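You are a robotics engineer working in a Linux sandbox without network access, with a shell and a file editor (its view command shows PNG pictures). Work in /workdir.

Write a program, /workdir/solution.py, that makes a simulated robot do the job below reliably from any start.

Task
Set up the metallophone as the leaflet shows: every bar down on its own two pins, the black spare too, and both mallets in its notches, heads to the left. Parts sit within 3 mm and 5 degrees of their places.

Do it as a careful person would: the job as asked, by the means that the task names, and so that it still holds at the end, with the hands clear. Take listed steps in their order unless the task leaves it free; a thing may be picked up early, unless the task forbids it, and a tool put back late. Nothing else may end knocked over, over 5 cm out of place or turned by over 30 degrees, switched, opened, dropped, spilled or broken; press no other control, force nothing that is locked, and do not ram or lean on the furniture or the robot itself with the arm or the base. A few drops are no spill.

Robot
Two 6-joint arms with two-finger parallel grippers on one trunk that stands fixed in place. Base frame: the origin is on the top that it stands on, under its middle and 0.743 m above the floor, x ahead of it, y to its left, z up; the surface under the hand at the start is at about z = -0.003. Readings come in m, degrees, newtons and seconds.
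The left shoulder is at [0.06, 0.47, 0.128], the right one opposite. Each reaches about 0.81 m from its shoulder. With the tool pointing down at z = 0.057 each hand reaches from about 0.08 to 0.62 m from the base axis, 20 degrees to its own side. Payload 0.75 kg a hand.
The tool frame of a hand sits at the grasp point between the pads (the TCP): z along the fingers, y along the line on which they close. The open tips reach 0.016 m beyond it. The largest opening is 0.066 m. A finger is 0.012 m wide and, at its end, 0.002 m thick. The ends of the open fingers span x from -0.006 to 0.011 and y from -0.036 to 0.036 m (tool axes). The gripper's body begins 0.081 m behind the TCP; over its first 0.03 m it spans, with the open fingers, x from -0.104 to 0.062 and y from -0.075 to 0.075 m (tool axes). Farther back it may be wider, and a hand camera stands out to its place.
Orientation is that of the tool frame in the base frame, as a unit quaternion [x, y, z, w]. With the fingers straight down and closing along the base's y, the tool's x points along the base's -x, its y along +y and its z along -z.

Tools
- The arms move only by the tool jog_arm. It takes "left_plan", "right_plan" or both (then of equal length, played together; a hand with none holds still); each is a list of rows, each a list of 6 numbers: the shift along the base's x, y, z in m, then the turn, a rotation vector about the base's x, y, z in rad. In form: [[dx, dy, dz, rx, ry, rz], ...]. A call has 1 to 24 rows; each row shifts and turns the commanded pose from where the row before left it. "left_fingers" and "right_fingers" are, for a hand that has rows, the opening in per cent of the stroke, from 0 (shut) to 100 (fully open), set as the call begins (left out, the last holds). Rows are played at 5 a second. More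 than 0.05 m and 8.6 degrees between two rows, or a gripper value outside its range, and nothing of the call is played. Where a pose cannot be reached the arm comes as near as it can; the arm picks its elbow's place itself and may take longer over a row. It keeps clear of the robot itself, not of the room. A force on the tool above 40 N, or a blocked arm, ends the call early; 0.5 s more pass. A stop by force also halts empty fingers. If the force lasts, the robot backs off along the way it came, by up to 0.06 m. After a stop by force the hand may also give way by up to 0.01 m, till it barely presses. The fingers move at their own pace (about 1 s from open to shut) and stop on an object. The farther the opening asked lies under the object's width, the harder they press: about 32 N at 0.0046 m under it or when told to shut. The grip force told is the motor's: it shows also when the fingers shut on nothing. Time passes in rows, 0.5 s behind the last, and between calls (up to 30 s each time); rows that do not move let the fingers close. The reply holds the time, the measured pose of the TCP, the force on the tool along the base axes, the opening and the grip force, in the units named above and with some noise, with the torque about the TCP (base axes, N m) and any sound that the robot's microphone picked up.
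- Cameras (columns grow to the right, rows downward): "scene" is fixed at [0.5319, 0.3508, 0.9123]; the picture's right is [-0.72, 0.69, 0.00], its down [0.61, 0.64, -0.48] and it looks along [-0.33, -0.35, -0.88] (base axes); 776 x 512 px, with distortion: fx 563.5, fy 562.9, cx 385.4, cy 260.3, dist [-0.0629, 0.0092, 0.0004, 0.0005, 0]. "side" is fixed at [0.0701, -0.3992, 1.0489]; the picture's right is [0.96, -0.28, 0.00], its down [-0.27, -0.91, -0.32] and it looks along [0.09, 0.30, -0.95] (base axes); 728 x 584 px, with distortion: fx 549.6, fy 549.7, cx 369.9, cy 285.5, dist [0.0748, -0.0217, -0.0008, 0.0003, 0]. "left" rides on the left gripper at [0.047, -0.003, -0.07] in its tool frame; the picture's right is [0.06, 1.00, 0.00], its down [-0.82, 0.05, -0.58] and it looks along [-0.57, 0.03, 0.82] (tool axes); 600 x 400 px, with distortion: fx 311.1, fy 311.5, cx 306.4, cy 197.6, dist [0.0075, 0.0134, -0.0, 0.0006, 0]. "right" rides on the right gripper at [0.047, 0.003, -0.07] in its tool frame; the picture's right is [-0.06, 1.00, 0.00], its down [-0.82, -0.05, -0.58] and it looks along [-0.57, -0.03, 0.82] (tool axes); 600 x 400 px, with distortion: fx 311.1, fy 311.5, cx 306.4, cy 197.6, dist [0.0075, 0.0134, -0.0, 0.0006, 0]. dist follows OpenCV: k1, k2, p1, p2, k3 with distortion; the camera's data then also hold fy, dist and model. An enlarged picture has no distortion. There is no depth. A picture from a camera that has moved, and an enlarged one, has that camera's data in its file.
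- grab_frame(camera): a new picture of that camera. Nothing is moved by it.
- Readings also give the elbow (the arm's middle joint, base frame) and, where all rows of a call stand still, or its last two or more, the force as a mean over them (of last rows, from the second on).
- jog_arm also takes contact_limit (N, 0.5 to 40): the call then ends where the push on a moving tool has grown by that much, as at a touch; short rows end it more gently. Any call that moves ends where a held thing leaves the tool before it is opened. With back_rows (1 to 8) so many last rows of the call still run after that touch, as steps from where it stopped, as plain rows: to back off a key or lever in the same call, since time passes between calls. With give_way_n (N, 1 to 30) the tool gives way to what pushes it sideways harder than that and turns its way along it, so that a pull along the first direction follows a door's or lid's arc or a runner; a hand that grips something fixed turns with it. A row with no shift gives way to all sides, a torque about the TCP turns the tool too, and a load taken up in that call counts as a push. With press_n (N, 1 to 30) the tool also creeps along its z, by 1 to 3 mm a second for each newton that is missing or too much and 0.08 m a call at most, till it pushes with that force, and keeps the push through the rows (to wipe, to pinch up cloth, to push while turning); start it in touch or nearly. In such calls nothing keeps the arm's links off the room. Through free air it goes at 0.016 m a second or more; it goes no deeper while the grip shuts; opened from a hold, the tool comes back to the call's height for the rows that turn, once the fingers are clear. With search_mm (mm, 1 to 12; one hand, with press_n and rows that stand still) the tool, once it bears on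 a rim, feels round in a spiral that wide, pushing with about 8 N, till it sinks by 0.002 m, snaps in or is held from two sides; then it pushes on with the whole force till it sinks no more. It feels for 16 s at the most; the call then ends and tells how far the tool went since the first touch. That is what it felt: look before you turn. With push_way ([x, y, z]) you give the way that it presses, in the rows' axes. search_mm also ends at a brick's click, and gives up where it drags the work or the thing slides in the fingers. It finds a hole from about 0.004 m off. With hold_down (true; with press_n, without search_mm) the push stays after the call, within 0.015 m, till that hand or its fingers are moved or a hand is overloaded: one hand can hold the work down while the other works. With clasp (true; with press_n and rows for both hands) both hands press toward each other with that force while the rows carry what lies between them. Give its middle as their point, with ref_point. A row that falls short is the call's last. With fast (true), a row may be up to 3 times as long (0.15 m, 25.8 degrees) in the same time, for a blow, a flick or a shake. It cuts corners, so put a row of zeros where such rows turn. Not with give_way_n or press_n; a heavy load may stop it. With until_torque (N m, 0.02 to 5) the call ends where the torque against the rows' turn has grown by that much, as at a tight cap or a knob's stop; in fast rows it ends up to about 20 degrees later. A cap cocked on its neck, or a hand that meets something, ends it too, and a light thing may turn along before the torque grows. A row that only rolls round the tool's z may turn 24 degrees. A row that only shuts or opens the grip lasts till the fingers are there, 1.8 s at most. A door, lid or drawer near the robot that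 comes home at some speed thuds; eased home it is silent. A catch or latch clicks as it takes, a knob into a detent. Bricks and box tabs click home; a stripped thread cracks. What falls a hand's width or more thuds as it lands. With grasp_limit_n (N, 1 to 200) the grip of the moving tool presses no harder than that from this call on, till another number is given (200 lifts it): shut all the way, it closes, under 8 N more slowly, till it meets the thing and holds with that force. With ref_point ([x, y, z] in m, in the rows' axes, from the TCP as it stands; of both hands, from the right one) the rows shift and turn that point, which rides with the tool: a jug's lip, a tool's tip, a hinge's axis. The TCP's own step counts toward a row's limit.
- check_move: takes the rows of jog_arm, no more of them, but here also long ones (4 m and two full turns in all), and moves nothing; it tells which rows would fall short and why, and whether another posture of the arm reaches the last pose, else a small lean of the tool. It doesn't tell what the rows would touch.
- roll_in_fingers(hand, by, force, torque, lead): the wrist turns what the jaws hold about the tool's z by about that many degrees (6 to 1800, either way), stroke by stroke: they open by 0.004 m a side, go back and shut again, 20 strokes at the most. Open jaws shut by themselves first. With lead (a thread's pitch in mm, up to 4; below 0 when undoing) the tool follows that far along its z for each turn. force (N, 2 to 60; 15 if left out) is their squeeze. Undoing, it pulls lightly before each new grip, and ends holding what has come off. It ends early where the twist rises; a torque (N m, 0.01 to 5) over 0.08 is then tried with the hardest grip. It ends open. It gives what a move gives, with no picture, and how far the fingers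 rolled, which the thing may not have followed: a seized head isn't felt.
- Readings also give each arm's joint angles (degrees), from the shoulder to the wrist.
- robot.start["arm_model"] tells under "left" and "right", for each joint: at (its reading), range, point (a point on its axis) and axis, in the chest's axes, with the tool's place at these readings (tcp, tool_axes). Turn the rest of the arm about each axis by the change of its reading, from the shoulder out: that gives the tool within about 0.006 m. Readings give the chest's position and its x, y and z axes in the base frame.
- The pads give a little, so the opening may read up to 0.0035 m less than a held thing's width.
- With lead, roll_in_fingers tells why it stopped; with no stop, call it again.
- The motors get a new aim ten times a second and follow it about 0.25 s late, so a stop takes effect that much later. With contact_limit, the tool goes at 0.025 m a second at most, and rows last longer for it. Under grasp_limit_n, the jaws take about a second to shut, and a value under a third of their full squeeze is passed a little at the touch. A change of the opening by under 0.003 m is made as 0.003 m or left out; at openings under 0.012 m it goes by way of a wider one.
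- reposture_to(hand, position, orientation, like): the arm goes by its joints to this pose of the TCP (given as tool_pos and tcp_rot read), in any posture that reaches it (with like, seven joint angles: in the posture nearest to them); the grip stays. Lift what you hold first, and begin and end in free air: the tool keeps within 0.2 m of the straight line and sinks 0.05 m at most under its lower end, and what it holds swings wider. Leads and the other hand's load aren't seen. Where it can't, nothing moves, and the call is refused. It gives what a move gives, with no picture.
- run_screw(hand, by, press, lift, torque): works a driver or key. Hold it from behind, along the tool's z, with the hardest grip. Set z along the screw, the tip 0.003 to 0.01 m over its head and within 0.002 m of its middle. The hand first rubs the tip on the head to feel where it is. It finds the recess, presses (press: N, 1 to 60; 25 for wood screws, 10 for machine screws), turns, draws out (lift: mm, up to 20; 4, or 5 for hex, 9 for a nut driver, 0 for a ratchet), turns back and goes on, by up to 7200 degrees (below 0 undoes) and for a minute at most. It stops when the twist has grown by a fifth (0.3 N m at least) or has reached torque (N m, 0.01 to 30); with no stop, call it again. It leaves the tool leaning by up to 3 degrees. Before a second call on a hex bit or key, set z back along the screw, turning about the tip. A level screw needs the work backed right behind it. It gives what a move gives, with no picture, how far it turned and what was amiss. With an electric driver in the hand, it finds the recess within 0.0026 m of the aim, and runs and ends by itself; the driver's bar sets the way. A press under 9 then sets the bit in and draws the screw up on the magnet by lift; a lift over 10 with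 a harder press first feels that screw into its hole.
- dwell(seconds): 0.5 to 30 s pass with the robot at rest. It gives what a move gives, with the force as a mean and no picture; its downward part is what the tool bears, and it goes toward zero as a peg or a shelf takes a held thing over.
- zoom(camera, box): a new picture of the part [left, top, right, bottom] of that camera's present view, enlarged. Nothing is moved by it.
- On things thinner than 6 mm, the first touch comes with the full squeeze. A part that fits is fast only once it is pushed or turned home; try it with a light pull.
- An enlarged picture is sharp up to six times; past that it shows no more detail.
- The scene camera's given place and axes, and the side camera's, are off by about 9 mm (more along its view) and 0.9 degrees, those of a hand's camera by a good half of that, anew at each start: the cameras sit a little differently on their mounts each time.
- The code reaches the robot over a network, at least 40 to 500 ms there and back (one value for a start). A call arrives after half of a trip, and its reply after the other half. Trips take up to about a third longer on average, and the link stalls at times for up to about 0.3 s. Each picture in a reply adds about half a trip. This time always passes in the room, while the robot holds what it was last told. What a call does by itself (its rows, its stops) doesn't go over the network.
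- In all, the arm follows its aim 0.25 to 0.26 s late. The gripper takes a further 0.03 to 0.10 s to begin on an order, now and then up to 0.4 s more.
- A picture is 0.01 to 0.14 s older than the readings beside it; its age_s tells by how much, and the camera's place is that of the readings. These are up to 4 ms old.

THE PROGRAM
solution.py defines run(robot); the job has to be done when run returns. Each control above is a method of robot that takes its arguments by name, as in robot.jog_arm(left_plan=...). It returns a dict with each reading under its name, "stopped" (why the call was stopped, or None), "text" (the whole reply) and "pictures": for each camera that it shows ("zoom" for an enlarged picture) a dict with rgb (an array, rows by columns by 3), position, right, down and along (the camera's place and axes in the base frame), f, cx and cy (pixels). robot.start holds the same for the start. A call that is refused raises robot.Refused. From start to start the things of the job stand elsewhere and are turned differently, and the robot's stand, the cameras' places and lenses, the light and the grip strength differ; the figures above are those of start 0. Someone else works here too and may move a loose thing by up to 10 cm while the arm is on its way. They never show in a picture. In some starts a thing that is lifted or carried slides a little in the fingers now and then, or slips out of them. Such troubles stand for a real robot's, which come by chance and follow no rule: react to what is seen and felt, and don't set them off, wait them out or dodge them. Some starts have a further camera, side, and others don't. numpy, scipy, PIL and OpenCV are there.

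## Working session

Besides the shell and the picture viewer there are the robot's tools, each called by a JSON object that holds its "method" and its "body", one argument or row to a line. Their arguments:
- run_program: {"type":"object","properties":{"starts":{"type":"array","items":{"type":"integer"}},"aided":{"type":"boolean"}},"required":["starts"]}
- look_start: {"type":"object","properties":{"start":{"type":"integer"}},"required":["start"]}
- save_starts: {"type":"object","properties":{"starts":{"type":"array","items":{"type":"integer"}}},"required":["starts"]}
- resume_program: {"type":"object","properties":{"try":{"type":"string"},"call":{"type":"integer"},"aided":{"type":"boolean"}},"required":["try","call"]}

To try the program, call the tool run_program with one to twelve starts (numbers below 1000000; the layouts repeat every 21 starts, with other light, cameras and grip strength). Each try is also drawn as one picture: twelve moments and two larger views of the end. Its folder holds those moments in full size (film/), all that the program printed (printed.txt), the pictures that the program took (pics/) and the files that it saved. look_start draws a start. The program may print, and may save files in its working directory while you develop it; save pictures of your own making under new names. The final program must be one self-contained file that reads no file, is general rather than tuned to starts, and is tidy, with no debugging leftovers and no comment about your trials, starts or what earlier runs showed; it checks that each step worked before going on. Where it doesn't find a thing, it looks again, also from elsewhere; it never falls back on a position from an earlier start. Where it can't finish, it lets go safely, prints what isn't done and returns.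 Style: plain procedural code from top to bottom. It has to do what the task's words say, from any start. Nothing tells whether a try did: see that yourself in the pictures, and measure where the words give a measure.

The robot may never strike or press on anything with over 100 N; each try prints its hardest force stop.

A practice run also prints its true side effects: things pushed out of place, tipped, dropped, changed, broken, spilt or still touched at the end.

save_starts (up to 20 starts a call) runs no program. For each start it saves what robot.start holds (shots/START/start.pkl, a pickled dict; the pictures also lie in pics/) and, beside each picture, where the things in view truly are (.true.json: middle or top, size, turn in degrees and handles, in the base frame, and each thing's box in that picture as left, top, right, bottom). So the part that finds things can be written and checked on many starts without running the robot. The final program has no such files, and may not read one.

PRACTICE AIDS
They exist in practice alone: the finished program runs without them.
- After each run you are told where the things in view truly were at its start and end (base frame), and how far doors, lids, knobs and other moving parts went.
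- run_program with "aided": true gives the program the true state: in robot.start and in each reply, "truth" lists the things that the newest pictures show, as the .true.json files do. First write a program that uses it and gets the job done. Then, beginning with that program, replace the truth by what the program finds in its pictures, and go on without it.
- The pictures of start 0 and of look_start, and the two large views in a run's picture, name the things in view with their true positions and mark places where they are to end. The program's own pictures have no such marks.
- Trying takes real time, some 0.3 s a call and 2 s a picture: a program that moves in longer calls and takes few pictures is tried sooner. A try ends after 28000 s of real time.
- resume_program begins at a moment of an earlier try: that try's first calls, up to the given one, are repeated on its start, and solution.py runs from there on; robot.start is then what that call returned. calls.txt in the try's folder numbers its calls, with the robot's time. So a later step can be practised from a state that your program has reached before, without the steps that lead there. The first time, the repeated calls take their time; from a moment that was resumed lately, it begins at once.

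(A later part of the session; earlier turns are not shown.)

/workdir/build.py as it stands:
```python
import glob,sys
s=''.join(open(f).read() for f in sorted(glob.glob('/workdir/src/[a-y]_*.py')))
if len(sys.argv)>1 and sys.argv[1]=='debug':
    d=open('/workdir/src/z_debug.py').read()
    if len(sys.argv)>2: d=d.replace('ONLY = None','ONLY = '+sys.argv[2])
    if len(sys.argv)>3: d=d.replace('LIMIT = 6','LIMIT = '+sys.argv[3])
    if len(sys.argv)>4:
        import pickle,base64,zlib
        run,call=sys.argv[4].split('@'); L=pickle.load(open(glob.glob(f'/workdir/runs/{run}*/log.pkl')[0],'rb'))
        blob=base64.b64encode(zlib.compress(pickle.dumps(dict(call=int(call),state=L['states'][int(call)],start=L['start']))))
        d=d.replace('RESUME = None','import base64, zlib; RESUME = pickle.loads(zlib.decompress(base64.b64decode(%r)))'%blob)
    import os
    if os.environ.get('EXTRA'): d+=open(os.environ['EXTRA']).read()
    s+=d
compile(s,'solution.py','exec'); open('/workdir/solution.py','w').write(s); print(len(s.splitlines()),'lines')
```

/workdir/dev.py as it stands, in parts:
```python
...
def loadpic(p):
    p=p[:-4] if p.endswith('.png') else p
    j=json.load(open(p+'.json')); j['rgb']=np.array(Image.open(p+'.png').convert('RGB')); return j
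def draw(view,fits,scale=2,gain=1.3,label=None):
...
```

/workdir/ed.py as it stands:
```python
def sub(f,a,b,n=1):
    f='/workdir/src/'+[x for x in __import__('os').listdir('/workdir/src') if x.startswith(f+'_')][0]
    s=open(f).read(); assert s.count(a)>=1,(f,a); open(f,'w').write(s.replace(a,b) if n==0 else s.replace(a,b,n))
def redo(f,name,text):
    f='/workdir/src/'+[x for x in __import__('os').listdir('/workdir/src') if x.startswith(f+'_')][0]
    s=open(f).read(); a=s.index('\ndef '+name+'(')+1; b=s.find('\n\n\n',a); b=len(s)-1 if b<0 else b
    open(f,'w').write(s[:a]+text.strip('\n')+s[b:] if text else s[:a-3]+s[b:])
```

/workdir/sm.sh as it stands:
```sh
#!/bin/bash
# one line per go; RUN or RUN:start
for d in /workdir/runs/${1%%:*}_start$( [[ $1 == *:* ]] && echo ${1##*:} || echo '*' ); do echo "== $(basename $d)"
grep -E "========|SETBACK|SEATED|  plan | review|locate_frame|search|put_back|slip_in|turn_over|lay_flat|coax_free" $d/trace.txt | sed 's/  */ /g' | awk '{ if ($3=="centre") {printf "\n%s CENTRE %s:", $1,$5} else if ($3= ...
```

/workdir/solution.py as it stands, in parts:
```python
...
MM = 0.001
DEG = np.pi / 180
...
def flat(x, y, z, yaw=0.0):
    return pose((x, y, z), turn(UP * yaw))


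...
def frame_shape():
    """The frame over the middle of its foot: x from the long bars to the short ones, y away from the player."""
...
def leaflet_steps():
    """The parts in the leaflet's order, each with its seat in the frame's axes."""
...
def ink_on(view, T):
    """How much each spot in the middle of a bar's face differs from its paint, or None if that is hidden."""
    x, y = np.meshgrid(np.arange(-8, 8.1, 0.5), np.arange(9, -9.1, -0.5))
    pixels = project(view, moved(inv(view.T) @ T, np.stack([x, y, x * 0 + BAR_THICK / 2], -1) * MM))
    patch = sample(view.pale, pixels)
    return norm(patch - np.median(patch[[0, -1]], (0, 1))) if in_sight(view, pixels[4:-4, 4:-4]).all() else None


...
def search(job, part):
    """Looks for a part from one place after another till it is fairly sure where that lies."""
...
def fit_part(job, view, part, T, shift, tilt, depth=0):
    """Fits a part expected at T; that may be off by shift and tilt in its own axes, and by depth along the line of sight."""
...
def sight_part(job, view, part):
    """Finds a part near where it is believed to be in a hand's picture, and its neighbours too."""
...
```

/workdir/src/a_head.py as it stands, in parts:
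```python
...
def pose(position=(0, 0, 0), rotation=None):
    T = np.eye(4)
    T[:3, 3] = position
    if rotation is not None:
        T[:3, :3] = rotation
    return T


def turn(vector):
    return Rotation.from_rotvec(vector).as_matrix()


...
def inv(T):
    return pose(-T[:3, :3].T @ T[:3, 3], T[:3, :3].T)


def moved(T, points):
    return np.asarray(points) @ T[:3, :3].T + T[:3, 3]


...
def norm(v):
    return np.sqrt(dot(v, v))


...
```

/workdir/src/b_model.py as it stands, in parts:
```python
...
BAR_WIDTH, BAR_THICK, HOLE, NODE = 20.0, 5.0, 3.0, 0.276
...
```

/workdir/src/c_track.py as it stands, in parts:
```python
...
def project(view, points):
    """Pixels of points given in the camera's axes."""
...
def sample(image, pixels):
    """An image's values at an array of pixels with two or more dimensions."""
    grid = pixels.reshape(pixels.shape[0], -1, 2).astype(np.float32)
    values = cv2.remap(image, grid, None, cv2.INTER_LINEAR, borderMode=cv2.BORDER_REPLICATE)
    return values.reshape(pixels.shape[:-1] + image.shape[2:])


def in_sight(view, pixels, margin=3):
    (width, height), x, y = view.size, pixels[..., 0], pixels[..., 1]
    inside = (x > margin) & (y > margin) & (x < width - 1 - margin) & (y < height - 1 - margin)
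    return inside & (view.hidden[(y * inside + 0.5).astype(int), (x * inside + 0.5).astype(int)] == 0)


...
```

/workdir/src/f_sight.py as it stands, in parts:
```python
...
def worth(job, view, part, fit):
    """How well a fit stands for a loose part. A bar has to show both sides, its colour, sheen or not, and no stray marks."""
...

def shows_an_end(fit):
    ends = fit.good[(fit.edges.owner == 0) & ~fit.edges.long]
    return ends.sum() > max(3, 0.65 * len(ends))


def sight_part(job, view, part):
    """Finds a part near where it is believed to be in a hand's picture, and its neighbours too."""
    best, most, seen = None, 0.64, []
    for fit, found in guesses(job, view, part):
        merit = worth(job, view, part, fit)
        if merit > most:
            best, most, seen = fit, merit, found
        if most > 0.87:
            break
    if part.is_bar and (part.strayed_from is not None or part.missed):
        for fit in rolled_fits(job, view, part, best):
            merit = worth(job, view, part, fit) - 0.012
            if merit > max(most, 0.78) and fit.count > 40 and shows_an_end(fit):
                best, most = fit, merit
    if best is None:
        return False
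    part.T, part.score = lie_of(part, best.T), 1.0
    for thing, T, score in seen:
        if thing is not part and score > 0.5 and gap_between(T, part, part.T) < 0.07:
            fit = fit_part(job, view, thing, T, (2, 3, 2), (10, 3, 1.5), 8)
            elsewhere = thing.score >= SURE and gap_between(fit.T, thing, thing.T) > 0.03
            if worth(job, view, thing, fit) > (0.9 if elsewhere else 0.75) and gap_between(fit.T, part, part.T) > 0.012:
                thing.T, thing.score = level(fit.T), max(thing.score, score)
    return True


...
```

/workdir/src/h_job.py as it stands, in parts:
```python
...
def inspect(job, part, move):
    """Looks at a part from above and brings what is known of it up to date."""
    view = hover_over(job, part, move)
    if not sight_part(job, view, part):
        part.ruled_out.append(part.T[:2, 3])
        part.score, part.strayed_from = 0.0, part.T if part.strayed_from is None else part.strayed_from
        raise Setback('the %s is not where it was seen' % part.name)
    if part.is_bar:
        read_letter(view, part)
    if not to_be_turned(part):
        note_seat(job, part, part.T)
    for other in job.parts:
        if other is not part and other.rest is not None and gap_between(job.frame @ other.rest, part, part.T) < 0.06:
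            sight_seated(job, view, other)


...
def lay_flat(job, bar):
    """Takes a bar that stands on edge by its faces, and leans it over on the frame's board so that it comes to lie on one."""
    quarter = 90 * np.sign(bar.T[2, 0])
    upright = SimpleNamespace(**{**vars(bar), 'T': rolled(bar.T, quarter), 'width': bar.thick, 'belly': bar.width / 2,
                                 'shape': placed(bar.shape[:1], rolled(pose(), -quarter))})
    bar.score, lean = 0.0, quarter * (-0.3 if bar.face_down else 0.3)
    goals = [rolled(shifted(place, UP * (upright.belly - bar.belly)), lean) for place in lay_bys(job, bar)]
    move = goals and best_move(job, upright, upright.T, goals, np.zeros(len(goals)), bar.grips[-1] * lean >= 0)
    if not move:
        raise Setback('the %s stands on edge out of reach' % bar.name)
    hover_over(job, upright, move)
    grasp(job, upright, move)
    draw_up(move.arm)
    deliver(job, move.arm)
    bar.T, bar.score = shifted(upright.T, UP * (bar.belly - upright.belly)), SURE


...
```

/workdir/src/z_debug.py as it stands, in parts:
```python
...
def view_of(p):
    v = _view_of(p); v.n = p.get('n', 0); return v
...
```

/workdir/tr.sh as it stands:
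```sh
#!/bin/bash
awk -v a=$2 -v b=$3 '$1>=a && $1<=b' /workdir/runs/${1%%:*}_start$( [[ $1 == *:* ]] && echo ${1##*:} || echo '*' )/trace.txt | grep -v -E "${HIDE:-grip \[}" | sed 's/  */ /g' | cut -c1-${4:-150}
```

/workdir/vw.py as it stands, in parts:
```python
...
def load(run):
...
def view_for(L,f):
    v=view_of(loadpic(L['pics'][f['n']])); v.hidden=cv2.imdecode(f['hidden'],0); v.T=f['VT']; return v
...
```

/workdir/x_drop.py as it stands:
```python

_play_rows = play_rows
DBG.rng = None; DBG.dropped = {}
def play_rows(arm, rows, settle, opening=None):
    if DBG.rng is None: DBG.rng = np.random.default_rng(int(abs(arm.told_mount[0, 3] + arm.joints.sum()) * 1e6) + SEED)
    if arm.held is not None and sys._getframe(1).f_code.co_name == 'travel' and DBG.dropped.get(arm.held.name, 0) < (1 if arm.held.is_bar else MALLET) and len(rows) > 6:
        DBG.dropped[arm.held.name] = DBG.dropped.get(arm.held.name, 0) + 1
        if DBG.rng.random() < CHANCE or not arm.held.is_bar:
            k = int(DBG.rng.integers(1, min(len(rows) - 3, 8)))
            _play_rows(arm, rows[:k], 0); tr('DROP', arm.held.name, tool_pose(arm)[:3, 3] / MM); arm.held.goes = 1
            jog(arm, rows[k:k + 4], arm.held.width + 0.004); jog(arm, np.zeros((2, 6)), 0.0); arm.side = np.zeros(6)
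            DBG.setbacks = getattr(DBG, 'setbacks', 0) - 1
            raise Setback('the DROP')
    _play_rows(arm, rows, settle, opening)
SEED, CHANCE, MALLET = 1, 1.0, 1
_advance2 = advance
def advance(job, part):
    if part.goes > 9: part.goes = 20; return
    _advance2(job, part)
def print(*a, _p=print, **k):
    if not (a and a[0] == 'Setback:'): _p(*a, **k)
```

```bash
cd /workdir; HIDE="spot|fit#|worth|misfit|seat\?|inspect|grasp|advance|travel" ./tr.sh 033:13 88 109 110 | head -24; python3 - <<'EOF'
from vw import *
L=load('033:19'); 
print([(c,t['tilt']) for c,T in L['truth'] if 470<c<610 for t in T if t['name']=='long purple bar'][::3])
EOF
grep -E "^ *(4[7-9]|5[0-9]|60)[0-9] .* at \[" runs/033_start19/trace.txt | sed 's/  */ /g'; HIDE="spot|fit#|worth|misfit|seat\?|inspect|grasp|advance" ./tr.sh 033:20 526 537 110
```

```text
 88 250.9 at [222.9 257.4 28.3] yaw -2.8 tilt -4.3 roll -91 
 88 250.9 lay_flat
 93 272.8 down l [223.3 275.1 57.6] left [ 0.2 -1.8 -0.2] [-0.1 -0.1 -0.5] w 17.7
 94 272.8 tip [-2.8 16.4 11.4] True
 95 275.6 go l [227.2 273.2 41.4] left [ 0.4 3. -0.3] [0.3 0.2 0.3] w 17.7
 96 275.6 tip [ 0.3 21.7 -4.6] True
 98 279.7 go l [228.1 276.6 61.7] left [ 0.8 -0.4 1.6] [-0.3 -0.5 0.8] w 4.3
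 99 281.2 go l [228.9 276.1 111.9] left [-0.8 0.6 -0.2] [0.2 0.2 0.1] w 4.3
 99 281.2 deliver
 101 285.2 grip [-0. 21.8 -5.2] w 4.3
 101 285.2 lay_down
 102 289.1 go l [212.6 -68.6 75.8] left [-1.6 -1.8 -2.8] [-0. -0.1 -0.1] w 4.3
 103 289.1 grip [-0. 21.8 -5.1] w 4.3
 104 293.0 go l [212.6 -68.6 46.8] left [ 1.5 -0.3 -0.7] [-0.3 0.1 0.1] w 4.3
 104 293.0 let_go
 106 296.7 go l [214.1 -67.6 65.6] left [0.2 0.3 2.9] [-0.2 0.1 -0. ] w 17.4
 107 298.1 go l [214.3 -67.3 102.3] left [-0.4 0.9 -0.8] [0.2 0. 0.1] w 17.4
 107 298.1 plan right cost 0.1 way -1 place -18 open 40 lean 10 RELAY
[(471, 180), (474, 180), (477, 180), (480, 180), (483, 180), (486, 180), (489, 180), (492, 180), (495, 180), (498, 180), (501, 91), (504, 91), (507, 91), (510, 91), (513, 92), (516, 85), (519, 2), (522, 0), (525, 0), (528, 0), (531, 0), (534, 0), (537, 0), (540, 88), (543, 88), (546, 88), (549, 88), (552, 88), (555, 119), (558, 177), (561, 180), (564, 180), (567, 180), (570, 180), (573, 180), (576, 180), (579, 91), (582, 91), (585, 91), (588, 91), (591, 91), (594, 4), (597, 4), (600, 0), (603, 0), (606, 0), (609, 0)]
 473 1222.8 at [269.1 133.6 6.1] yaw -59.9 tilt 0.3 roll 8 
 486 1258.5 at [271.7 134.2 5.2] yaw 119.0 tilt -0.8 roll 7 
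 526 1359.4 at [160.3 -98.7 12.2] yaw 30.1 tilt 0.3 roll 0 
 567 1465.8 at [146.4 -71.6 11.9] yaw 49.3 tilt 0.2 roll 0 
 604 1571.6 at [145.6 -69.9 11.7] yaw -129.3 tilt -0.8 roll -0 
 526 1562.5 travel r [339.3 -94.3 229. ] left [ 1.1 0.7 -2.2] [-0.8 0.3 0.4] w 66.1
 528 1568.6 go r [321.9 -53.1 210. ] left [ 2.9 0.1 -2.2] [ 0.2 0.3 -0.3] w 66.1
 530 1573.2 go r [323. -23.7 210.6] left [-0.3 0.4 -0.4] [-0.1 0.3 -0.4] w 66.1
 532 1577.0 go r [322.7 -3.5 210.6] left [ 0.4 0.4 -0.9] [ 0.1 -0.1 -0.3] w 66.1
 534 1581.0 go r [320. 3.3 207.9] left [-0.9 0. 0.6] [-0.1 -0.3 -0.1] w 66.1
 537 1586.2 SETBACK the fingers did not get hold of the short orange bar
 537 1586.2 turn_over
```

```bash
cd /workdir; cat > t63.py <<'EOF'
from vw import *
import solution,re
def case(run,n):
    L=load(run); d=glob.glob('runs/%s_start%s'%tuple(run.split(':')))[0]
    for l in open(d+'/trace.txt'):
        if '========' in l: name=l.split('======== ')[1].strip(); a=int(l.split()[0])
        m=re.search(r'^\s*(\d+).* at \[(.*?)\] yaw (\S+) tilt \S+',l)
        if m and int(m[1])==n: break
    st=pickle.loads(L['states'][max(k for k in L['states'] if k<=a)])
    job=SimpleNamespace(parts=leaflet_steps(),frame_shape=frame_shape(),**st['job'])
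    for p,f in zip(job.parts,st['parts']): vars(p).update(f)
    part=[p for p in job.parts if p.name==name][0]; part.T=flat(*np.array(m[2].split(),float)*MM,float(m[3])*DEG); part.strayed_from=part.T
    return L,job,part,view_for(L,[f for f in L['fits'] if f['n']==n][-1])
if __name__=='__main__':
    ims=[]
    for c in sys.argv[1:]:
        run,n=c.split('@'); L,job,part,v=case(run,int(n)); ok=sight_part(job,v,part)
        f=fit_part(job,v,part,part.T,(.01,.01,.01),(.01,.01,.01)); ink=ink_on(v,part.T)
        ims.append(draw(v,[f],0.65,1.2,'%s %s %.2f'%(c,ok,f.support))); print(c,ok,f.support,f.count,ink is not None and np.percentile(np.ptp(ink[:, 6:-6], axis=0), 70))
    while len(ims)%3: ims.append(ims[0]*0)
    cv2.imwrite('m0.png',np.vstack([np.hstack(ims[k:k+3]) for k in range(0,len(ims),3)])[...,::-1])
EOF
python3 t63.py 033:13@88 033:13@110 033:15@36 033:15@204 033:19@526 033:19@604; python3 - <<'EOF'
from vw import *
L=load('033:13'); print([(c,t['tilt']) for c,T in L['truth'] if 102<c<109 for t in T if t['name']=='long red bar'])
L=load('033:20'); print([(c,round(o['right_gripper_width']*1e3,1),round(o['left_gripper_width']*1e3,1)) for c,k,o in L['moves'] if c in (535,536,537,551,552,553)])
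EOF
```

```text
033:13@88 True 0.7870687808582472 138.29342435845152 0.111746214
033:13@110 False 0.10076606743969256 17.657745076972017 0.063798726
033:15@36 True 0.9098094139746503 49.86372482221603 0.12850827
033:15@204 True 0.8656519693025027 97.67876919127718 0.06656302
033:19@526 True 0.9771101809007919 136.83636442368112 0.13767886
033:19@604 True 0.972544119121312 143.91217150250324 0.22913982
[(103, 117), (104, 117), (105, 90), (106, 90), (107, 90), (108, 90)]
[(536, 16.8, 18.8), (537, 39.8, 18.8), (552, 16.5, 18.8), (553, 40.3, 18.8)]
```

View /workdir/m0.png

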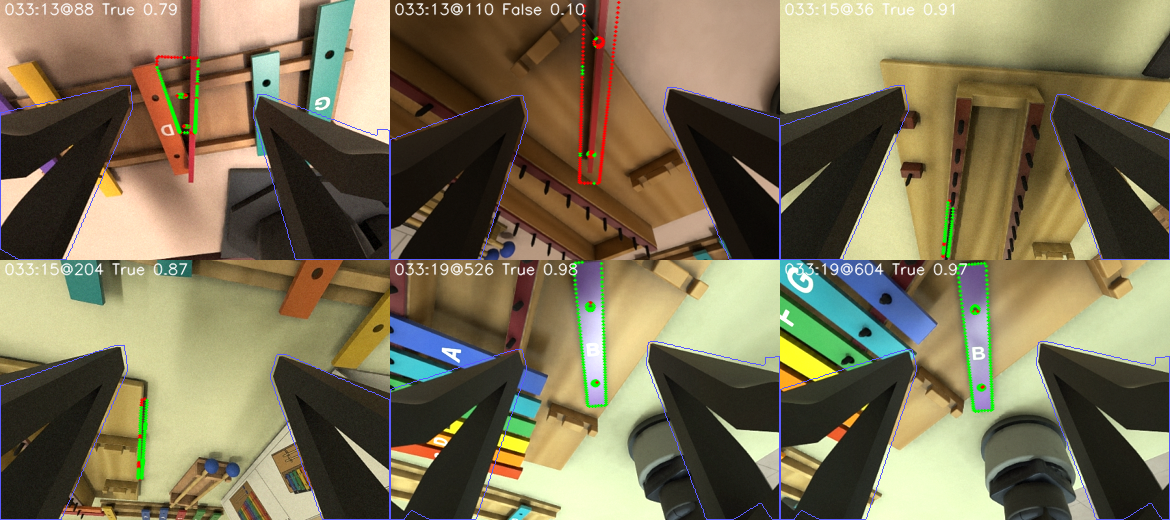

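```bash
cd /workdir; cat > e9.py <<'EOF'
from ed import *
redo('f','shows_an_end','')
sub('f',"if merit > max(most, 0.78) and fit.count > 40 and shows_an_end(fit):","if merit > max(most, 0.8) and fit.count > 40:")
sub('f',"merit = worth(job, view, part, fit) - 0.012","merit = worth(job, view, part, fit) - 0.02")
sub('h',"(-0.3 if bar.face_down else 0.3)","(-0.42 if bar.face_down else 0.42)")
EOF
python3 e9.py; python3 build.py; cat > t64.py <<'EOF'
from vw import *
import re
rows=[]
for run in sys.argv[2:]:
    L=load(run); d=glob.glob('runs/%s_start%s'%tuple(run.split(':')))[0]
    for l in open(d+'/trace.txt'):
        if '========' in l: name=l.split('======== ')[1].strip()
        m=re.search(r'^\s*(\d+).* at \[(.*?)\] yaw (\S+) tilt (\S+)( roll (\S+))?',l)
        if m and 'bar' in name and abs(float(m[6] or 0))<14:
            n=int(m[1]); t=[t for c,T in L['truth'] if c<=n for t in T if t['name']==name][-1]
            if 25<t['tilt']<155: continue
            T=flat(*np.array(m[2].split(),float)*MM,float(m[3])*DEG)@pose(rotation=turn((float(m[4])*DEG,0,0)))
            if norm(T[:2,3]-t['centre'][:2])>0.02: continue
            v=view_for(L,[f for f in L['fits'] if f['n']==n][-1]); ink=ink_on(v,T)
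            if ink is None: continue
            px=project(v,moved(inv(v.T)@T,np.array([[(x,y,2.5) for x in (-7,7) for y in (-6,0,6)]])*MM))
            rows.append((run,n,name,t['tilt']>90,float(np.percentile(np.ptp(ink[:, 6:-6], axis=0), 70)),float(sample(v.rgb,px).mean())))
pickle.dump(rows,open(sys.argv[1],'wb'))
EOF
python3 t64.py ims0.pkl 033:{5,7,13} 029:{22,23,24} & python3 t64.py ims1.pkl 033:{15,19,20} 026:{28,34,40}; wait; python3 - <<'EOF'
import pickle
R=pickle.load(open('/workdir/ims0.pkl','rb'))+pickle.load(open('/workdir/ims1.pkl','rb'))
dn=sorted([r for r in R if r[3]],key=lambda r:-r[4]); up=sorted([r for r in R if not r[3]],key=lambda r:r[4])
print(len(dn),len(up))
for X in (dn,up): print(['%s@%d %s %.3f %.0f'%(r[0],r[1],r[2].split()[1],r[4],r[5]) for r in X[:9]])
EOF
```

```text
2001 lines
46 501
['026:40@584 orange 0.231 83', '026:40@594 orange 0.135 119', '033:7@857 teal 0.097 77', '033:7@881 teal 0.091 85', '026:40@617 orange 0.074 88', '026:28@796 blue 0.065 71', '026:34@107 red 0.061 64', '033:7@873 teal 0.058 108', '026:40@760 blue 0.055 73']
['033:19@526 purple 0.138 200', '033:19@361 blue 0.182 196', '026:40@337 blue 0.212 121', '026:40@716 teal 0.226 140', '033:13@314 green 0.230 115', '033:19@604 purple 0.231 158', '029:24@696 teal 0.239 137', '033:7@247 orange 0.275 162', '033:20@33 black 0.283 109']
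```

```bash
cd /workdir; cat > e9.py <<'EOF'
from ed import *
redo('e','ink_on','''
def ink_on(view, T):
    """How much each spot in the middle of a bar's face differs from its paint, allowing for glare; None if it is hidden."""
    x, y = np.meshgrid(np.arange(-8, 8.1, 0.5), np.arange(9, -9.1, -0.5))
    pixels = project(view, moved(inv(view.T) @ T, np.stack([x, y, x * 0 + BAR_THICK / 2], -1) * MM))
    if not in_sight(view, pixels[4:-4, 4:-4]).all():
        return None
    patch = sample(view.pale, pixels)
    paint = np.median(patch[[0, -1]], (0, 1))
    return norm(patch - paint) / np.interp(paint[0], (3.0, 3.27), (1, 0.4))
''')
EOF
python3 e9.py; python3 build.py debug [12] 5 033_start7@870
```

```text
2107 lines
```

{"method": "resume_program", "body": {
  "try": "033_start7",
  "call": 870
}}

```text
start 7: the program ran to its end; ended at 2425 s after 86 calls; force stops 0; side effects: none; picture: runs/035_start7/film.png
truly, at the start (base frame, m): metallophone frame middle [0.255, -0.053, 0.019], turned -71.0 degrees; long red bar middle [0.195, 0.283, 0.009], turned 22.0 degrees; long orange bar middle [0.216, -0.366, 0.009], turned -16.0 degrees; long yellow bar middle [0.321, 0.332, 0.009], turned 22.0 degrees; long green bar middle [0.389, -0.417, 0.009], turned -16.0 degrees; long teal bar middle [0.112, 0.25, 0.009], turned 22.0 degrees; long blue bar middle [0.303, -0.391, 0.009], turned -16.0 degrees; long purple bar middle [0.363, 0.349, 0.009], turned 22.0 degrees; short red bar middle [0.346, -0.404, 0.009], turned -16.0 degrees; short orange bar middle [0.237, 0.299, 0.009], turned 22.0 degrees; short yellow bar middle [0.173, -0.353, 0.009], turned -16.0 degrees; short green bar middle [0.432, -0.429, 0.009], turned -16.0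 degrees; short teal bar middle [0.154, 0.266, 0.009], turned 22.0 degrees; short blue bar middle [0.26, -0.401, 0.007], turned 151.0 degrees; spare black bar middle [0.279, 0.316, 0.009], turned 22.0 degrees; ball mallet middle [0.46, 0.014, 0.011], turned -90.0 degrees
truly, at the end (base frame, m): metallophone frame middle [0.255, -0.053, 0.019], turned -71.0 degrees; long red bar middle [0.227, 0.11, 0.037], turned -71.0 degrees; long orange bar middle [0.238, 0.085, 0.037], turned -71.0 degrees; long yellow bar middle [0.246, 0.059, 0.037], turned -71.0 degrees; long green bar middle [0.255, 0.034, 0.037], turned -71.0 degrees; long teal bar middle [0.262, 0.008, 0.037], turned -71.0 degrees; long blue bar middle [0.272, -0.018, 0.037], turned -71.0 degrees; long purple bar middle [0.279, -0.044, 0.037], turned -72.0 degrees; short red bar middle [0.288, -0.07, 0.037], turned -71.0 degrees; short orange bar middle [0.297, -0.095, 0.037], turned -71.0 degrees; short yellow bar middle [0.306, -0.12, 0.037], turned -71.0 degrees; short green bar middle [0.315, -0.146, 0.037], turned -72.0 degrees; short teal bar middle [0.323, -0.171, 0.037], turned -71.0 degrees; short blue bar middle [0.267, -0.401, 0.007], turned 150.0 degrees; spare black bar middle [0.389, -0.125, 0.017], turned -161.0 degrees; ball mallet middle [0.46, 0.014, 0.011], turned -90.0 degrees
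Not done: long red bar, short blue bar, first mallet, second mallet
setbacks 0 calls 956 pics 28 robot time 2419 real 299
```

```bash
cd /workdir; python3 build.py debug [4] 5 033_start5@557
```

```text
2107 lines
```

{"method": "resume_program", "body": {
  "try": "033_start5",
  "call": 557
}}

```text
start 5: the program ran to its end; ended at 1603 s after 37 calls; force stops 4, the hardest at 40 N; side effects: none; picture: runs/036_start5/film.png
truly, at the start (base frame, m): metallophone frame middle [0.249, -0.121, 0.023], turned -106.0 degrees; long red bar middle [0.274, 0.247, 0.012], turned -23.0 degrees; long orange bar middle [0.325, -0.436, 0.012], turned -17.0 degrees; long yellow bar middle [0.398, 0.194, 0.012], turned -23.0 degrees; long green bar middle [0.497, -0.489, 0.012], turned -17.0 degrees; long teal bar middle [0.191, 0.282, 0.012], turned -23.0 degrees; long blue bar middle [0.411, -0.462, 0.012], turned -17.0 degrees; long purple bar middle [0.439, 0.177, 0.012], turned -23.0 degrees; short red bar middle [0.454, -0.475, 0.012], turned -17.0 degrees; short orange bar middle [0.315, 0.23, 0.012], turned -23.0 degrees; short yellow bar middle [0.282, -0.422, 0.012], turned -17.0 degrees; short green bar middle [0.54, -0.502, 0.012], turned -17.0 degrees; short teal bar middle [0.232, 0.265, 0.012], turned -23.0 degrees; short blue bar middle [0.368, -0.449, 0.012], turned -17.0 degrees; spare black bar middle [0.357, 0.212, 0.012], turned -23.0 degrees; ball mallet middle [0.45, -0.121, 0.015], turned -91.0 degrees
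truly, at the end (base frame, m): metallophone frame middle [0.249, -0.121, 0.023], turned -106.0 degrees; long red bar middle [0.321, 0.026, 0.04], turned -106.0 degrees; long orange bar middle [0.313, 0.002, 0.04], turned -106.0 degrees; long yellow bar middle [0.305, -0.025, 0.04], turned -106.0 degrees; long green bar middle [0.298, -0.051, 0.04], turned -106.0 degrees; long teal bar middle [0.191, 0.282, 0.012], turned -23.0 degrees; long blue bar middle [0.417, -0.462, 0.012], turned -16.0 degrees; long purple bar middle [0.439, 0.177, 0.012], turned -23.0 degrees; short red bar middle [0.454, -0.473, 0.012], turned -27.0 degrees; short orange bar middle [0.315, 0.23, 0.012], turned -23.0 degrees; short yellow bar middle [0.289, -0.422, 0.012], turned -17.0 degrees; short green bar middle [0.547, -0.503, 0.012], turned -17.0 degrees; short teal bar middle [0.232, 0.265, 0.012], turned -23.0 degrees; short blue bar middle [0.375, -0.449, 0.012], turned -17.0 degrees; spare black bar middle [0.316, -0.259, 0.02], turned 163.0 degrees; ball mallet middle [0.45, -0.121, 0.015], turned -91.0 degrees
Not done: long teal bar, long blue bar, long purple bar, short red bar, short orange bar, short yellow bar, short green bar, short teal bar, short blue bar, first mallet, second mallet
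setbacks 0 calls 594 pics 13 robot time 1599 real 1755
```

```bash
cd /workdir; cp -r src old/src_v10; sed -i 's/^SEED, CHANCE, MALLET = 1, 1.0, 1/SEED, CHANCE, MALLET = 2, 1.0, 2/' x_drop.py; EXTRA=x_drop.py python3 build.py debug None 40
```

```text
2128 lines
```

{"method": "run_program", "body": {
  "starts": [100,101,102,105,109,111,117],
  "aided": true
}}

```text
start 100: the program ran to its end; ended at 2432 s after 1055 calls; force stops 0; side effects: none; picture: runs/037_start100/film.png
truly, at the start (base frame, m): metallophone frame middle [0.229, 0.093, 0.024], turned -86.0 degrees; long red bar middle [0.283, 0.468, 0.013], turned 4.0 degrees; long orange bar middle [0.177, -0.264, 0.013], turned 6.0 degrees; long yellow bar middle [0.418, 0.478, 0.013], turned 4.0 degrees; long green bar middle [0.356, -0.245, 0.013], turned 6.0 degrees; long teal bar middle [0.193, 0.461, 0.013], turned 4.0 degrees; long blue bar middle [0.267, -0.254, 0.013], turned 6.0 degrees; long purple bar middle [0.463, 0.482, 0.013], turned 4.0 degrees; short red bar middle [0.311, -0.249, 0.013], turned 6.0 degrees; short orange bar middle [0.328, 0.471, 0.013], turned 4.0 degrees; short yellow bar middle [0.132, -0.269, 0.013], turned 6.0 degrees; short green bar middle [0.401, -0.24, 0.013], turned 6.0 degrees; short teal bar middle [0.238, 0.464, 0.013], turned 4.0 degrees; short blue bar middle [0.222, -0.259, 0.013], turned 6.0 degrees; spare black bar middle [0.373, 0.475, 0.013], turned 4.0 degrees; ball mallet middle [0.412, 0.142, 0.016], turned -78.0 degrees
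truly, at the end (base frame, m): metallophone frame middle [0.229, 0.093, 0.024], turned -86.0 degrees; long red bar middle [0.243, 0.257, 0.041], turned -86.0 degrees; long orange bar middle [0.245, 0.231, 0.041], turned -86.0 degrees; long yellow bar middle [0.248, 0.204, 0.041], turned -85.0 degrees; long green bar middle [0.25, 0.177, 0.041], turned -86.0 degrees; long teal bar middle [0.252, 0.15, 0.041], turned -86.0 degrees; long blue bar middle [0.254, 0.124, 0.041], turned -86.0 degrees; long purple bar middle [0.256, 0.097, 0.041], turned -86.0 degrees; short red bar middle [0.257, 0.069, 0.041], turned -85.0 degrees; short orange bar middle [0.26, 0.043, 0.041], turned -85.0 degrees; short yellow bar middle [0.262, 0.016, 0.041], turned -86.0 degrees; short green bar middle [0.263, -0.012, 0.041], turned -85.0 degrees; short teal bar middle [0.266, -0.038, 0.041], turned -86.0 degrees; short blue bar middle [0.268, -0.066, 0.041], turned -86.0 degrees; spare black bar middle [0.341, -0.01, 0.021], turned -175.0 degrees; ball mallet middle [0.125, 0.085, 0.023], turned -86.0 degrees
The metallophone is set up.
setbacks 14 calls 1055 pics 310 robot time 2432 real 3379

start 101: the program ran to its end; ended at 2326 s after 991 calls; force stops 0; side effects: none; picture: runs/037_start101/film.png
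truly, at the start (base frame, m): metallophone frame middle [0.248, 0.067, 0.025], turned -89.0 degrees; long red bar middle [0.282, 0.376, 0.014], turned -3.0 degrees; long orange bar middle [0.17, -0.228, 0.014], turned -12.0 degrees; long yellow bar middle [0.417, 0.369, 0.014], turned -3.0 degrees; long green bar middle [0.346, -0.266, 0.014], turned -12.0 degrees; long teal bar middle [0.192, 0.38, 0.014], turned -3.0 degrees; long blue bar middle [0.258, -0.247, 0.014], turned -12.0 degrees; long purple bar middle [0.462, 0.366, 0.014], turned -3.0 degrees; short red bar middle [0.302, -0.256, 0.014], turned -12.0 degrees; short orange bar middle [0.327, 0.373, 0.014], turned -3.0 degrees; short yellow bar middle [0.126, -0.219, 0.014], turned -12.0 degrees; short green bar middle [0.39, -0.275, 0.014], turned -12.0 degrees; short teal bar middle [0.237, 0.378, 0.014], turned -3.0 degrees; short blue bar middle [0.22, -0.284, 0.013], turned 165.0 degrees; spare black bar middle [0.372, 0.371, 0.014], turned -3.0 degrees; ball mallet middle [0.443, 0.015, 0.017], turned -82.0 degrees
truly, at the end (base frame, m): metallophone frame middle [0.248, 0.067, 0.025], turned -89.0 degrees; long red bar middle [0.27, 0.23, 0.042], turned -89.0 degrees; long orange bar middle [0.272, 0.203, 0.042], turned -89.0 degrees; long yellow bar middle [0.273, 0.176, 0.042], turned -89.0 degrees; long green bar middle [0.274, 0.15, 0.042], turned -89.0 degrees; long teal bar middle [0.273, 0.121, 0.042], turned -88.0 degrees; long blue bar middle [0.275, 0.096, 0.042], turned -88.0 degrees; long purple bar middle [0.276, 0.067, 0.042], turned -89.0 degrees; short red bar middle [0.276, 0.042, 0.042], turned -88.0 degrees; short orange bar middle [0.277, 0.015, 0.042], turned -89.0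 degrees; short yellow bar middle [0.278, -0.013, 0.042], turned -88.0 degrees; short green bar middle [0.279, -0.039, 0.042], turned -89.0 degrees; short teal bar middle [0.279, -0.068, 0.042], turned -88.0 degrees; short blue bar middle [0.28, -0.094, 0.042], turned -88.0 degrees; spare black bar middle [0.355, -0.042, 0.022], turned -177.0 degrees; ball mallet middle [0.175, 0.064, 0.024], turned -89.0 degrees
The metallophone is set up.
setbacks 9 calls 991 pics 301 robot time 2322 real 3199

start 102: the program ran to its end; ended at 1867 s after 866 calls; force stops 0; side effects: none; picture: runs/037_start102/film.png
truly, at the start (base frame, m): metallophone frame middle [0.243, -0.021, 0.025], turned -88.0 degrees; long red bar middle [0.17, 0.314, 0.015], turned 19.0 degrees; long orange bar middle [0.392, -0.32, 0.015], turned 11.0 degrees; long yellow bar middle [0.297, 0.358, 0.015], turned 19.0 degrees; long green bar middle [0.569, -0.286, 0.015], turned 11.0 degrees; long teal bar middle [0.085, 0.284, 0.015], turned 19.0 degrees; long blue bar middle [0.48, -0.303, 0.015], turned 11.0 degrees; long purple bar middle [0.34, 0.373, 0.015], turned 19.0 degrees; short red bar middle [0.525, -0.295, 0.015], turned 11.0 degrees; short orange bar middle [0.212, 0.328, 0.015], turned 19.0 degrees; short yellow bar middle [0.348, -0.329, 0.015], turned 11.0 degrees; short green bar middle [0.613, -0.278, 0.015], turned 11.0 degrees; short teal bar middle [0.127, 0.299, 0.015], turned 19.0 degrees; short blue bar middle [0.436, -0.312, 0.015], turned 11.0 degrees; spare black bar middle [0.255, 0.343, 0.015], turned 19.0 degrees; ball mallet middle [0.432, -0.035, 0.017], turned -81.0 degrees
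truly, at the end (base frame, m): metallophone frame middle [0.243, -0.02, 0.025], turned -88.0 degrees; long red bar middle [0.263, 0.143, 0.043], turned -88.0 degrees; long orange bar middle [0.265, 0.116, 0.043], turned -88.0 degrees; long yellow bar middle [0.265, 0.089, 0.043], turned -88.0 degrees; long green bar middle [0.267, 0.062, 0.043], turned -88.0 degrees; long teal bar middle [0.267, 0.035, 0.043], turned -88.0 degrees; long blue bar middle [0.268, 0.008, 0.043], turned -88.0 degrees; long purple bar middle [0.269, -0.019, 0.043], turned -89.0 degrees; short red bar middle [0.27, -0.046, 0.043], turned -88.0 degrees; short orange bar middle [0.271, -0.072, 0.043], turned -88.0 degrees; short yellow bar middle [0.271, -0.099, 0.043], turned -88.0 degrees; short green bar middle [0.272, -0.126, 0.043], turned -88.0 degrees; short teal bar middle [0.275, -0.153, 0.043], turned -88.0 degrees; short blue bar middle [0.276, -0.18, 0.043], turned -88.0 degrees; spare black bar middle [0.35, -0.128, 0.023], turned -178.0 degrees; ball mallet middle [0.14, -0.025, 0.024], turned -88.0 degrees
Not done: first mallet
setbacks 12 calls 866 pics 252 robot time 1859 real 2537

start 105: the program ran to its end; ended at 2062 s after 929 calls; force stops 0; side effects: none; picture: runs/037_start105/film.png
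truly, at the start (base frame, m): metallophone frame middle [0.287, -0.088, 0.026], turned -96.0 degrees; long red bar middle [0.141, 0.233, 0.015], turned 7.0 degrees; long orange bar middle [0.309, -0.453, 0.015], turned 23.0 degrees; long yellow bar middle [0.275, 0.249, 0.015], turned 7.0 degrees; long green bar middle [0.475, -0.383, 0.015], turned 23.0 degrees; long teal bar middle [0.051, 0.222, 0.015], turned 7.0 degrees; long blue bar middle [0.392, -0.418, 0.015], turned 23.0 degrees; long purple bar middle [0.319, 0.255, 0.015], turned 7.0 degrees; short red bar middle [0.433, -0.401, 0.015], turned 23.0 degrees; short orange bar middle [0.185, 0.238, 0.015], turned 7.0 degrees; short yellow bar middle [0.267, -0.47, 0.015], turned 23.0 degrees; short green bar middle [0.516, -0.366, 0.015], turned 23.0 degrees; short teal bar middle [0.096, 0.228, 0.015], turned 7.0 degrees; short blue bar middle [0.35, -0.436, 0.015], turned 23.0 degrees; spare black bar middle [0.23, 0.244, 0.015], turned 7.0 degrees; ball mallet middle [0.457, -0.088, 0.018], turned -89.0 degrees
truly, at the end (base frame, m): metallophone frame middle [0.287, -0.088, 0.026], turned -96.0 degrees; long red bar middle [0.33, 0.07, 0.043], turned -96.0 degrees; long orange bar middle [0.326, 0.044, 0.043], turned -96.0 degrees; long yellow bar middle [0.324, 0.018, 0.043], turned -95.0 degrees; long green bar middle [0.321, -0.009, 0.043], turned -96.0 degrees; long teal bar middle [0.32, -0.036, 0.043], turned -96.0 degrees; long blue bar middle [0.318, -0.064, 0.043], turned -97.0 degrees; long purple bar middle [0.313, -0.09, 0.043], turned -96.0 degrees; short red bar middle [0.311, -0.117, 0.043], turned -97.0 degrees; short orange bar middle [0.308, -0.144, 0.043], turned -95.0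 degrees; short yellow bar middle [0.307, -0.17, 0.043], turned -96.0 degrees; short green bar middle [0.304, -0.198, 0.043], turned -95.0 degrees; short teal bar middle [0.302, -0.224, 0.043], turned -96.0 degrees; short blue bar middle [0.298, -0.252, 0.043], turned -95.0 degrees; spare black bar middle [0.379, -0.21, 0.023], turned 174.0 degrees; ball mallet middle [0.184, -0.079, 0.025], turned -96.0 degrees
The metallophone is set up.
setbacks 12 calls 929 pics 285 robot time 2059 real 2830

start 109: the program ran to its end; ended at 2188 s after 894 calls; force stops 0; side effects: none; picture: runs/037_start109/film.png
truly, at the start (base frame, m): metallophone frame middle [0.341, -0.079, 0.024], turned 103.0 degrees; long red bar middle [0.259, 0.265, 0.013], turned 4.0 degrees; long orange bar middle [0.321, -0.441, 0.013], turned -4.0 degrees; long yellow bar middle [0.394, 0.274, 0.013], turned 4.0 degrees; long green bar middle [0.501, -0.453, 0.013], turned -4.0 degrees; long teal bar middle [0.169, 0.259, 0.013], turned 4.0 degrees; long blue bar middle [0.411, -0.447, 0.013], turned -4.0 degrees; long purple bar middle [0.439, 0.276, 0.013], turned 4.0 degrees; short red bar middle [0.456, -0.45, 0.013], turned -4.0 degrees; short orange bar middle [0.304, 0.268, 0.013], turned 4.0 degrees; short yellow bar middle [0.276, -0.438, 0.013], turned -4.0 degrees; short green bar middle [0.546, -0.456, 0.013], turned -4.0 degrees; short teal bar middle [0.214, 0.262, 0.013], turned 4.0 degrees; short blue bar middle [0.366, -0.444, 0.013], turned -4.0 degrees; spare black bar middle [0.349, 0.271, 0.013], turned 4.0 degrees; ball mallet middle [0.522, -0.074, 0.016], turned -88.0 degrees
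truly, at the end (base frame, m): metallophone frame middle [0.341, -0.079, 0.024], turned 103.0 degrees; long red bar middle [0.351, -0.243, 0.041], turned 103.0 degrees; long orange bar middle [0.344, -0.217, 0.041], turned 103.0 degrees; long yellow bar middle [0.339, -0.19, 0.041], turned 103.0 degrees; long green bar middle [0.332, -0.164, 0.041], turned 103.0 degrees; long teal bar middle [0.326, -0.138, 0.041], turned 103.0 degrees; long blue bar middle [0.32, -0.111, 0.041], turned 104.0 degrees; long purple bar middle [0.314, -0.085, 0.041], turned 103.0 degrees; short red bar middle [0.308, -0.059, 0.041], turned 103.0 degrees; short orange bar middle [0.302, -0.032, 0.041], turned 102.0 degrees; short yellow bar middle [0.296, -0.007, 0.041], turned 103.0 degrees; short green bar middle [0.29, 0.02, 0.041], turned 103.0 degrees; short teal bar middle [0.284, 0.046, 0.041], turned 104.0 degrees; short blue bar middle [0.277, 0.074, 0.041], turned 103.0 degrees; spare black bar middle [0.214, 0.007, 0.021], turned 13.0 degrees; ball mallet middle [0.412, -0.061, 0.023], turned 103.0 degrees
The metallophone is set up.
setbacks 4 calls 894 pics 260 robot time 2180 real 2916

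start 111: the program ran to its end; ended at 2114 s after 896 calls; force stops 1, the hardest at 41 N; side effects: none; picture: runs/037_start111/film.png
truly, at the start (base frame, m): metallophone frame middle [0.2, -0.058, 0.022], turned -92.0 degrees; long red bar middle [0.152, 0.277, 0.011], turned 0.0 degrees; long orange bar middle [0.21, -0.369, 0.011], turned -19.0 degrees; long yellow bar middle [0.287, 0.277, 0.011], turned 0.0 degrees; long green bar middle [0.38, -0.426, 0.011], turned -19.0 degrees; long teal bar middle [0.062, 0.278, 0.011], turned 0.0 degrees; long blue bar middle [0.295, -0.398, 0.011], turned -19.0 degrees; long purple bar middle [0.332, 0.277, 0.011], turned 0.0 degrees; short red bar middle [0.338, -0.412, 0.011], turned -19.0 degrees; short orange bar middle [0.197, 0.277, 0.011], turned 0.0 degrees; short yellow bar middle [0.167, -0.354, 0.011], turned -19.0 degrees; short green bar middle [0.423, -0.441, 0.011], turned -19.0 degrees; short teal bar middle [0.107, 0.278, 0.011], turned 0.0 degrees; short blue bar middle [0.252, -0.383, 0.011], turned -19.0 degrees; spare black bar middle [0.242, 0.277, 0.011], turned 0.0 degrees; ball mallet middle [0.362, -0.063, 0.014], turned -92.0 degrees
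truly, at the end (base frame, m): metallophone frame middle [0.2, -0.057, 0.022], turned -92.0 degrees; long red bar middle [0.232, 0.105, 0.039], turned -92.0 degrees; long orange bar middle [0.232, 0.078, 0.039], turned -92.0 degrees; long yellow bar middle [0.229, 0.049, 0.039], turned -92.0 degrees; long green bar middle [0.229, 0.024, 0.039], turned -92.0 degrees; long teal bar middle [0.228, -0.005, 0.039], turned -92.0 degrees; long blue bar middle [0.228, -0.031, 0.039], turned -92.0 degrees; long purple bar middle [0.227, -0.057, 0.039], turned -92.0 degrees; short red bar middle [0.226, -0.085, 0.039], turned -92.0 degrees; short orange bar middle [0.226, -0.111, 0.039], turned -92.0 degrees; short yellow bar middle [0.224, -0.138, 0.039], turned -92.0 degrees; short green bar middle [0.224, -0.166, 0.039], turned -92.0 degrees; short teal bar middle [0.223, -0.194, 0.039], turned -92.0 degrees; short blue bar middle [0.221, -0.219, 0.039], turned -92.0 degrees; spare black bar middle [0.299, -0.172, 0.019], turned 178.0 degrees; ball mallet middle [0.127, -0.055, 0.021], turned -92.0 degrees
The metallophone is set up.
setbacks 4 calls 896 pics 277 robot time 2110 real 3555

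start 117: the program ran to its end; ended at 2321 s after 1003 calls; force stops 2, the hardest at 47 N; side effects: none; picture: runs/037_start117/film.png
truly, at the start (base frame, m): metallophone frame middle [0.21, -0.036, 0.028], turned -80.0 degrees; long red bar middle [0.181, 0.29, 0.017], turned 19.0 degrees; long orange bar middle [0.308, -0.353, 0.017], turned -5.0 degrees; long yellow bar middle [0.308, 0.334, 0.017], turned 19.0 degrees; long green bar middle [0.487, -0.369, 0.017], turned -5.0 degrees; long teal bar middle [0.096, 0.261, 0.017], turned 19.0 degrees; long blue bar middle [0.398, -0.361, 0.017], turned -5.0 degrees; long purple bar middle [0.351, 0.349, 0.017], turned 19.0 degrees; short red bar middle [0.443, -0.365, 0.017], turned -5.0 degrees; short orange bar middle [0.223, 0.305, 0.017], turned 19.0 degrees; short yellow bar middle [0.263, -0.349, 0.017], turned -5.0 degrees; short green bar middle [0.532, -0.373, 0.017], turned -5.0 degrees; short teal bar middle [0.138, 0.275, 0.017], turned 19.0 degrees; short blue bar middle [0.353, -0.357, 0.017], turned -5.0 degrees; spare black bar middle [0.266, 0.32, 0.017], turned 19.0 degrees; ball mallet middle [0.369, -0.028, 0.02], turned -80.0 degrees
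truly, at the end (base frame, m): metallophone frame middle [0.21, -0.036, 0.028], turned -81.0 degrees; long red bar middle [0.21, 0.129, 0.045], turned -81.0 degrees; long orange bar middle [0.214, 0.101, 0.045], turned -81.0 degrees; long yellow bar middle [0.219, 0.076, 0.045], turned -80.0 degrees; long green bar middle [0.222, 0.05, 0.045], turned -80.0 degrees; long teal bar middle [0.227, 0.023, 0.045], turned -80.0 degrees; long blue bar middle [0.231, -0.004, 0.045], turned -81.0 degrees; long purple bar middle [0.237, -0.03, 0.045], turned -81.0 degrees; short red bar middle [0.242, -0.058, 0.045], turned -81.0 degrees; short orange bar middle [0.245, -0.083, 0.045], turned -81.0 degrees; short yellow bar middle [0.249, -0.11, 0.045], turned -81.0 degrees; short green bar middle [0.255, -0.137, 0.045], turned -80.0 degrees; short teal bar middle [0.26, -0.163, 0.045], turned -81.0 degrees; short blue bar middle [0.264, -0.191, 0.045], turned -80.0 degrees; spare black bar middle [0.33, -0.128, 0.025], turned -171.0 degrees; ball mallet middle [0.139, -0.048, 0.027], turned -81.0 degrees
The metallophone is set up.
setbacks 8 calls 1003 pics 298 robot time 2318 real 3554
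```

```bash
cd /workdir; grep -c " DROP .*\[" runs/037*/trace.txt | cut -d: -f2 | paste -sd+ | bc; ./sm.sh 037 | sed 's/is not where it was seen/NW/g; s/\[[0-9]* DROP\]/DROP/; s/ review locate_frame//; s/fingers did not get //' | cut -c1-130 | grep -v -E "DROP$|bar NW\]$|^$|held thing|turn_over$|[+-] inT OK$|CENTRE.*OK$"
```

```text
== 037_start100
579 short green: R- R+> R+> [587 down beside the short green bar]
702 short teal: R- R+ [709 down beside the short teal bar]
797 first mallet: L+ [799 first mallet NW]
799 first mallet: search L+ L+ [812 hold of the first mallet]
812 first mallet: L+ L+ [825 hold of the first mallet]
825 first mallet: L+ L+ [836 hold of the first mallet]
852 first mallet: L+ [854 first mallet NW]
895 second mallet: L+ [897 second mallet NW]
897 second mallet: search L+ L+ [909 hold of the second mallet]
909 second mallet: L+ L+ [920 hold of the second mallet]
920 second mallet: L+ L+ [931 hold of the second mallet]
946 second mallet: L+ [948 second mallet NW]
980 long orange: L+ OK
1036 long orange: L+ OK
== 037_start101
570 short yellow: R- R-> R-> lay_flat [589 hold of the short yellow bar]
810 first mallet: L+ [812 first mallet NW]
812 first mallet: search L+ [817 first mallet NW]
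879 second mallet: L+ [881 second mallet NW]
881 second mallet: search L+ L+ [892 down beside the second mallet]
909 second mallet: L+ [911 second mallet NW]
== 037_start102
595 short teal: search R- R- [608 hold of the short teal bar]
692 first mallet: R+ R+ R+ [704 hold of the first mallet]
704 first mallet: R+ R+ [715 hold of the first mallet]
715 first mallet: R+ R+ [726 hold of the first mallet]
726 first mallet: R+ R+ [736 hold of the first mallet]
736 first mallet: R+ R+ [749 hold of the first mallet]
749 first mallet: R+ R+ [759 hold of the first mallet]
759 first mallet: R+ R+ [770 hold of the first mallet]
770 first mallet: R+ R+ [783 hold of the first mallet]
== 037_start105
391 long purple: search L- L-> [399 down beside the long purple bar]
728 first mallet: R+ [730 first mallet NW]
746 first mallet: R+ [748 first mallet NW]
776 second mallet: R+ R+ [786 down beside the second mallet]
801 second mallet: R+ [803 second mallet NW]
803 second mallet: search R+ [808 second mallet NW]
== 037_start109
858 second mallet: R+ [860 second mallet NW]
== 037_start111
715 second mallet: R+ [717 second mallet NW]
733 second mallet: R+ R+ R+ inF inF inF [785 right arm was stopped: stopped in row 12 (right hand): the force on the]
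785 second mallet: inF inF inF inF inF [842 second mallet does not go into its seat]
== 037_start117
121 long orange: search R- R-> lay_flat
812 first mallet: R+ R+ R+ inF [848 right arm was stopped: stopped in row 9 (right hand): the force on the]
848 first mallet: inF [866 right arm was stopped: stopped in row 4 (right hand): the force on the]
918 second mallet: R+ [920 second mallet NW]
936 second mallet: R+ [938 second mallet NW]bash: bc: command not found
```

```bash
cd /workdir; HIDE="spot|fit#|worth|misfit|seat\?|inspect|grasp|advance|travel|down |go " ./tr.sh 037:102 704 737 100 | head -20; python3 - <<'EOF'
from vw import *
for r,cs in (('037:102',(703,714,725,735,748)),('037:100',(811,824,835,908))):
    L=load(r); print([(c,round(o['right_gripper_width']*1e3,1),round(o['left_gripper_width']*1e3,1)) for c,k,o in L['moves'] if c in cs])
ims=[]
for r,n in (('037:102',707),('037:102',713),('037:100',823),('037:111',760),('037:111',783),('037:117',846)):
    L=load(r); n=max(k for k in L['pics'] if k<=n); ims.append(draw(view_of(loadpic(L['pics'][n])),[],0.7,1.3,'%s@%d'%(r,n)))
cv2.imwrite('m0.png',np.vstack([np.hstack(ims[k:k+3]) for k in range(0,len(ims),3)])[...,::-1])
EOF
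```

```text
 704 1547.8 SETBACK the fingers did not get hold of the first mallet
 704 1547.8 plan right cost 1.6 way 1 place 126 open 12 lean 0 seat
 707 1552.3 at [326.6 62.2 63. ] yaw -163.6 tilt 1.4 roll -0 
 707 1552.3 plan right cost 1.6 way 1 place 126 open 12 lean 0 seat
 711 1562.6 tip [ 1. 122.9 14.1] True
 713 1565.6 tip [ -1.1 127.7 -7.6] True
 715 1568.5 SETBACK the fingers did not get hold of the first mallet
 715 1568.5 plan right cost 1.1 way 1 place 82 open 27 lean 0 seat
 718 1573.3 at [326.7 61.8 63.2] yaw -164.0 tilt -0.5 roll -0 
 718 1573.3 plan right cost 1.1 way 1 place 82 open 27 lean 0 seat
 722 1584.3 tip [ 3.4 83.2 10.8] True
 724 1587.2 tip [-1.2 82.1 -5.8] True
 726 1590.5 SETBACK the fingers did not get hold of the first mallet
 726 1590.5 plan right cost 2.0 way 1 place 148 open 12 lean 0 seat
 729 1595.3 at [326.9 61.8 63.3] yaw -163.2 tilt -0.4 roll -0 
 729 1595.3 plan right cost 2.0 way 1 place 148 open 12 lean 0 seat
 732 1604.4 tip [ -1.3 144.3 15.6] True
 734 1607.5 tip [ -3. 149.5 -6.1] True
 736 1610.3 SETBACK the fingers did not get hold of the first mallet
 736 1610.3 plan right cost 2.0 way 1 place 60 open 27 lean 12 seat
[(703, 0.0, 66.0), (714, 0.0, 66.0), (725, 0.0, 66.0), (735, 0.0, 66.0), (748, 0.0, 66.0)]
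[(811, 65.4, 0.0), (824, 65.4, 0.0), (835, 65.4, 0.0), (908, 65.4, 0.0)]
```

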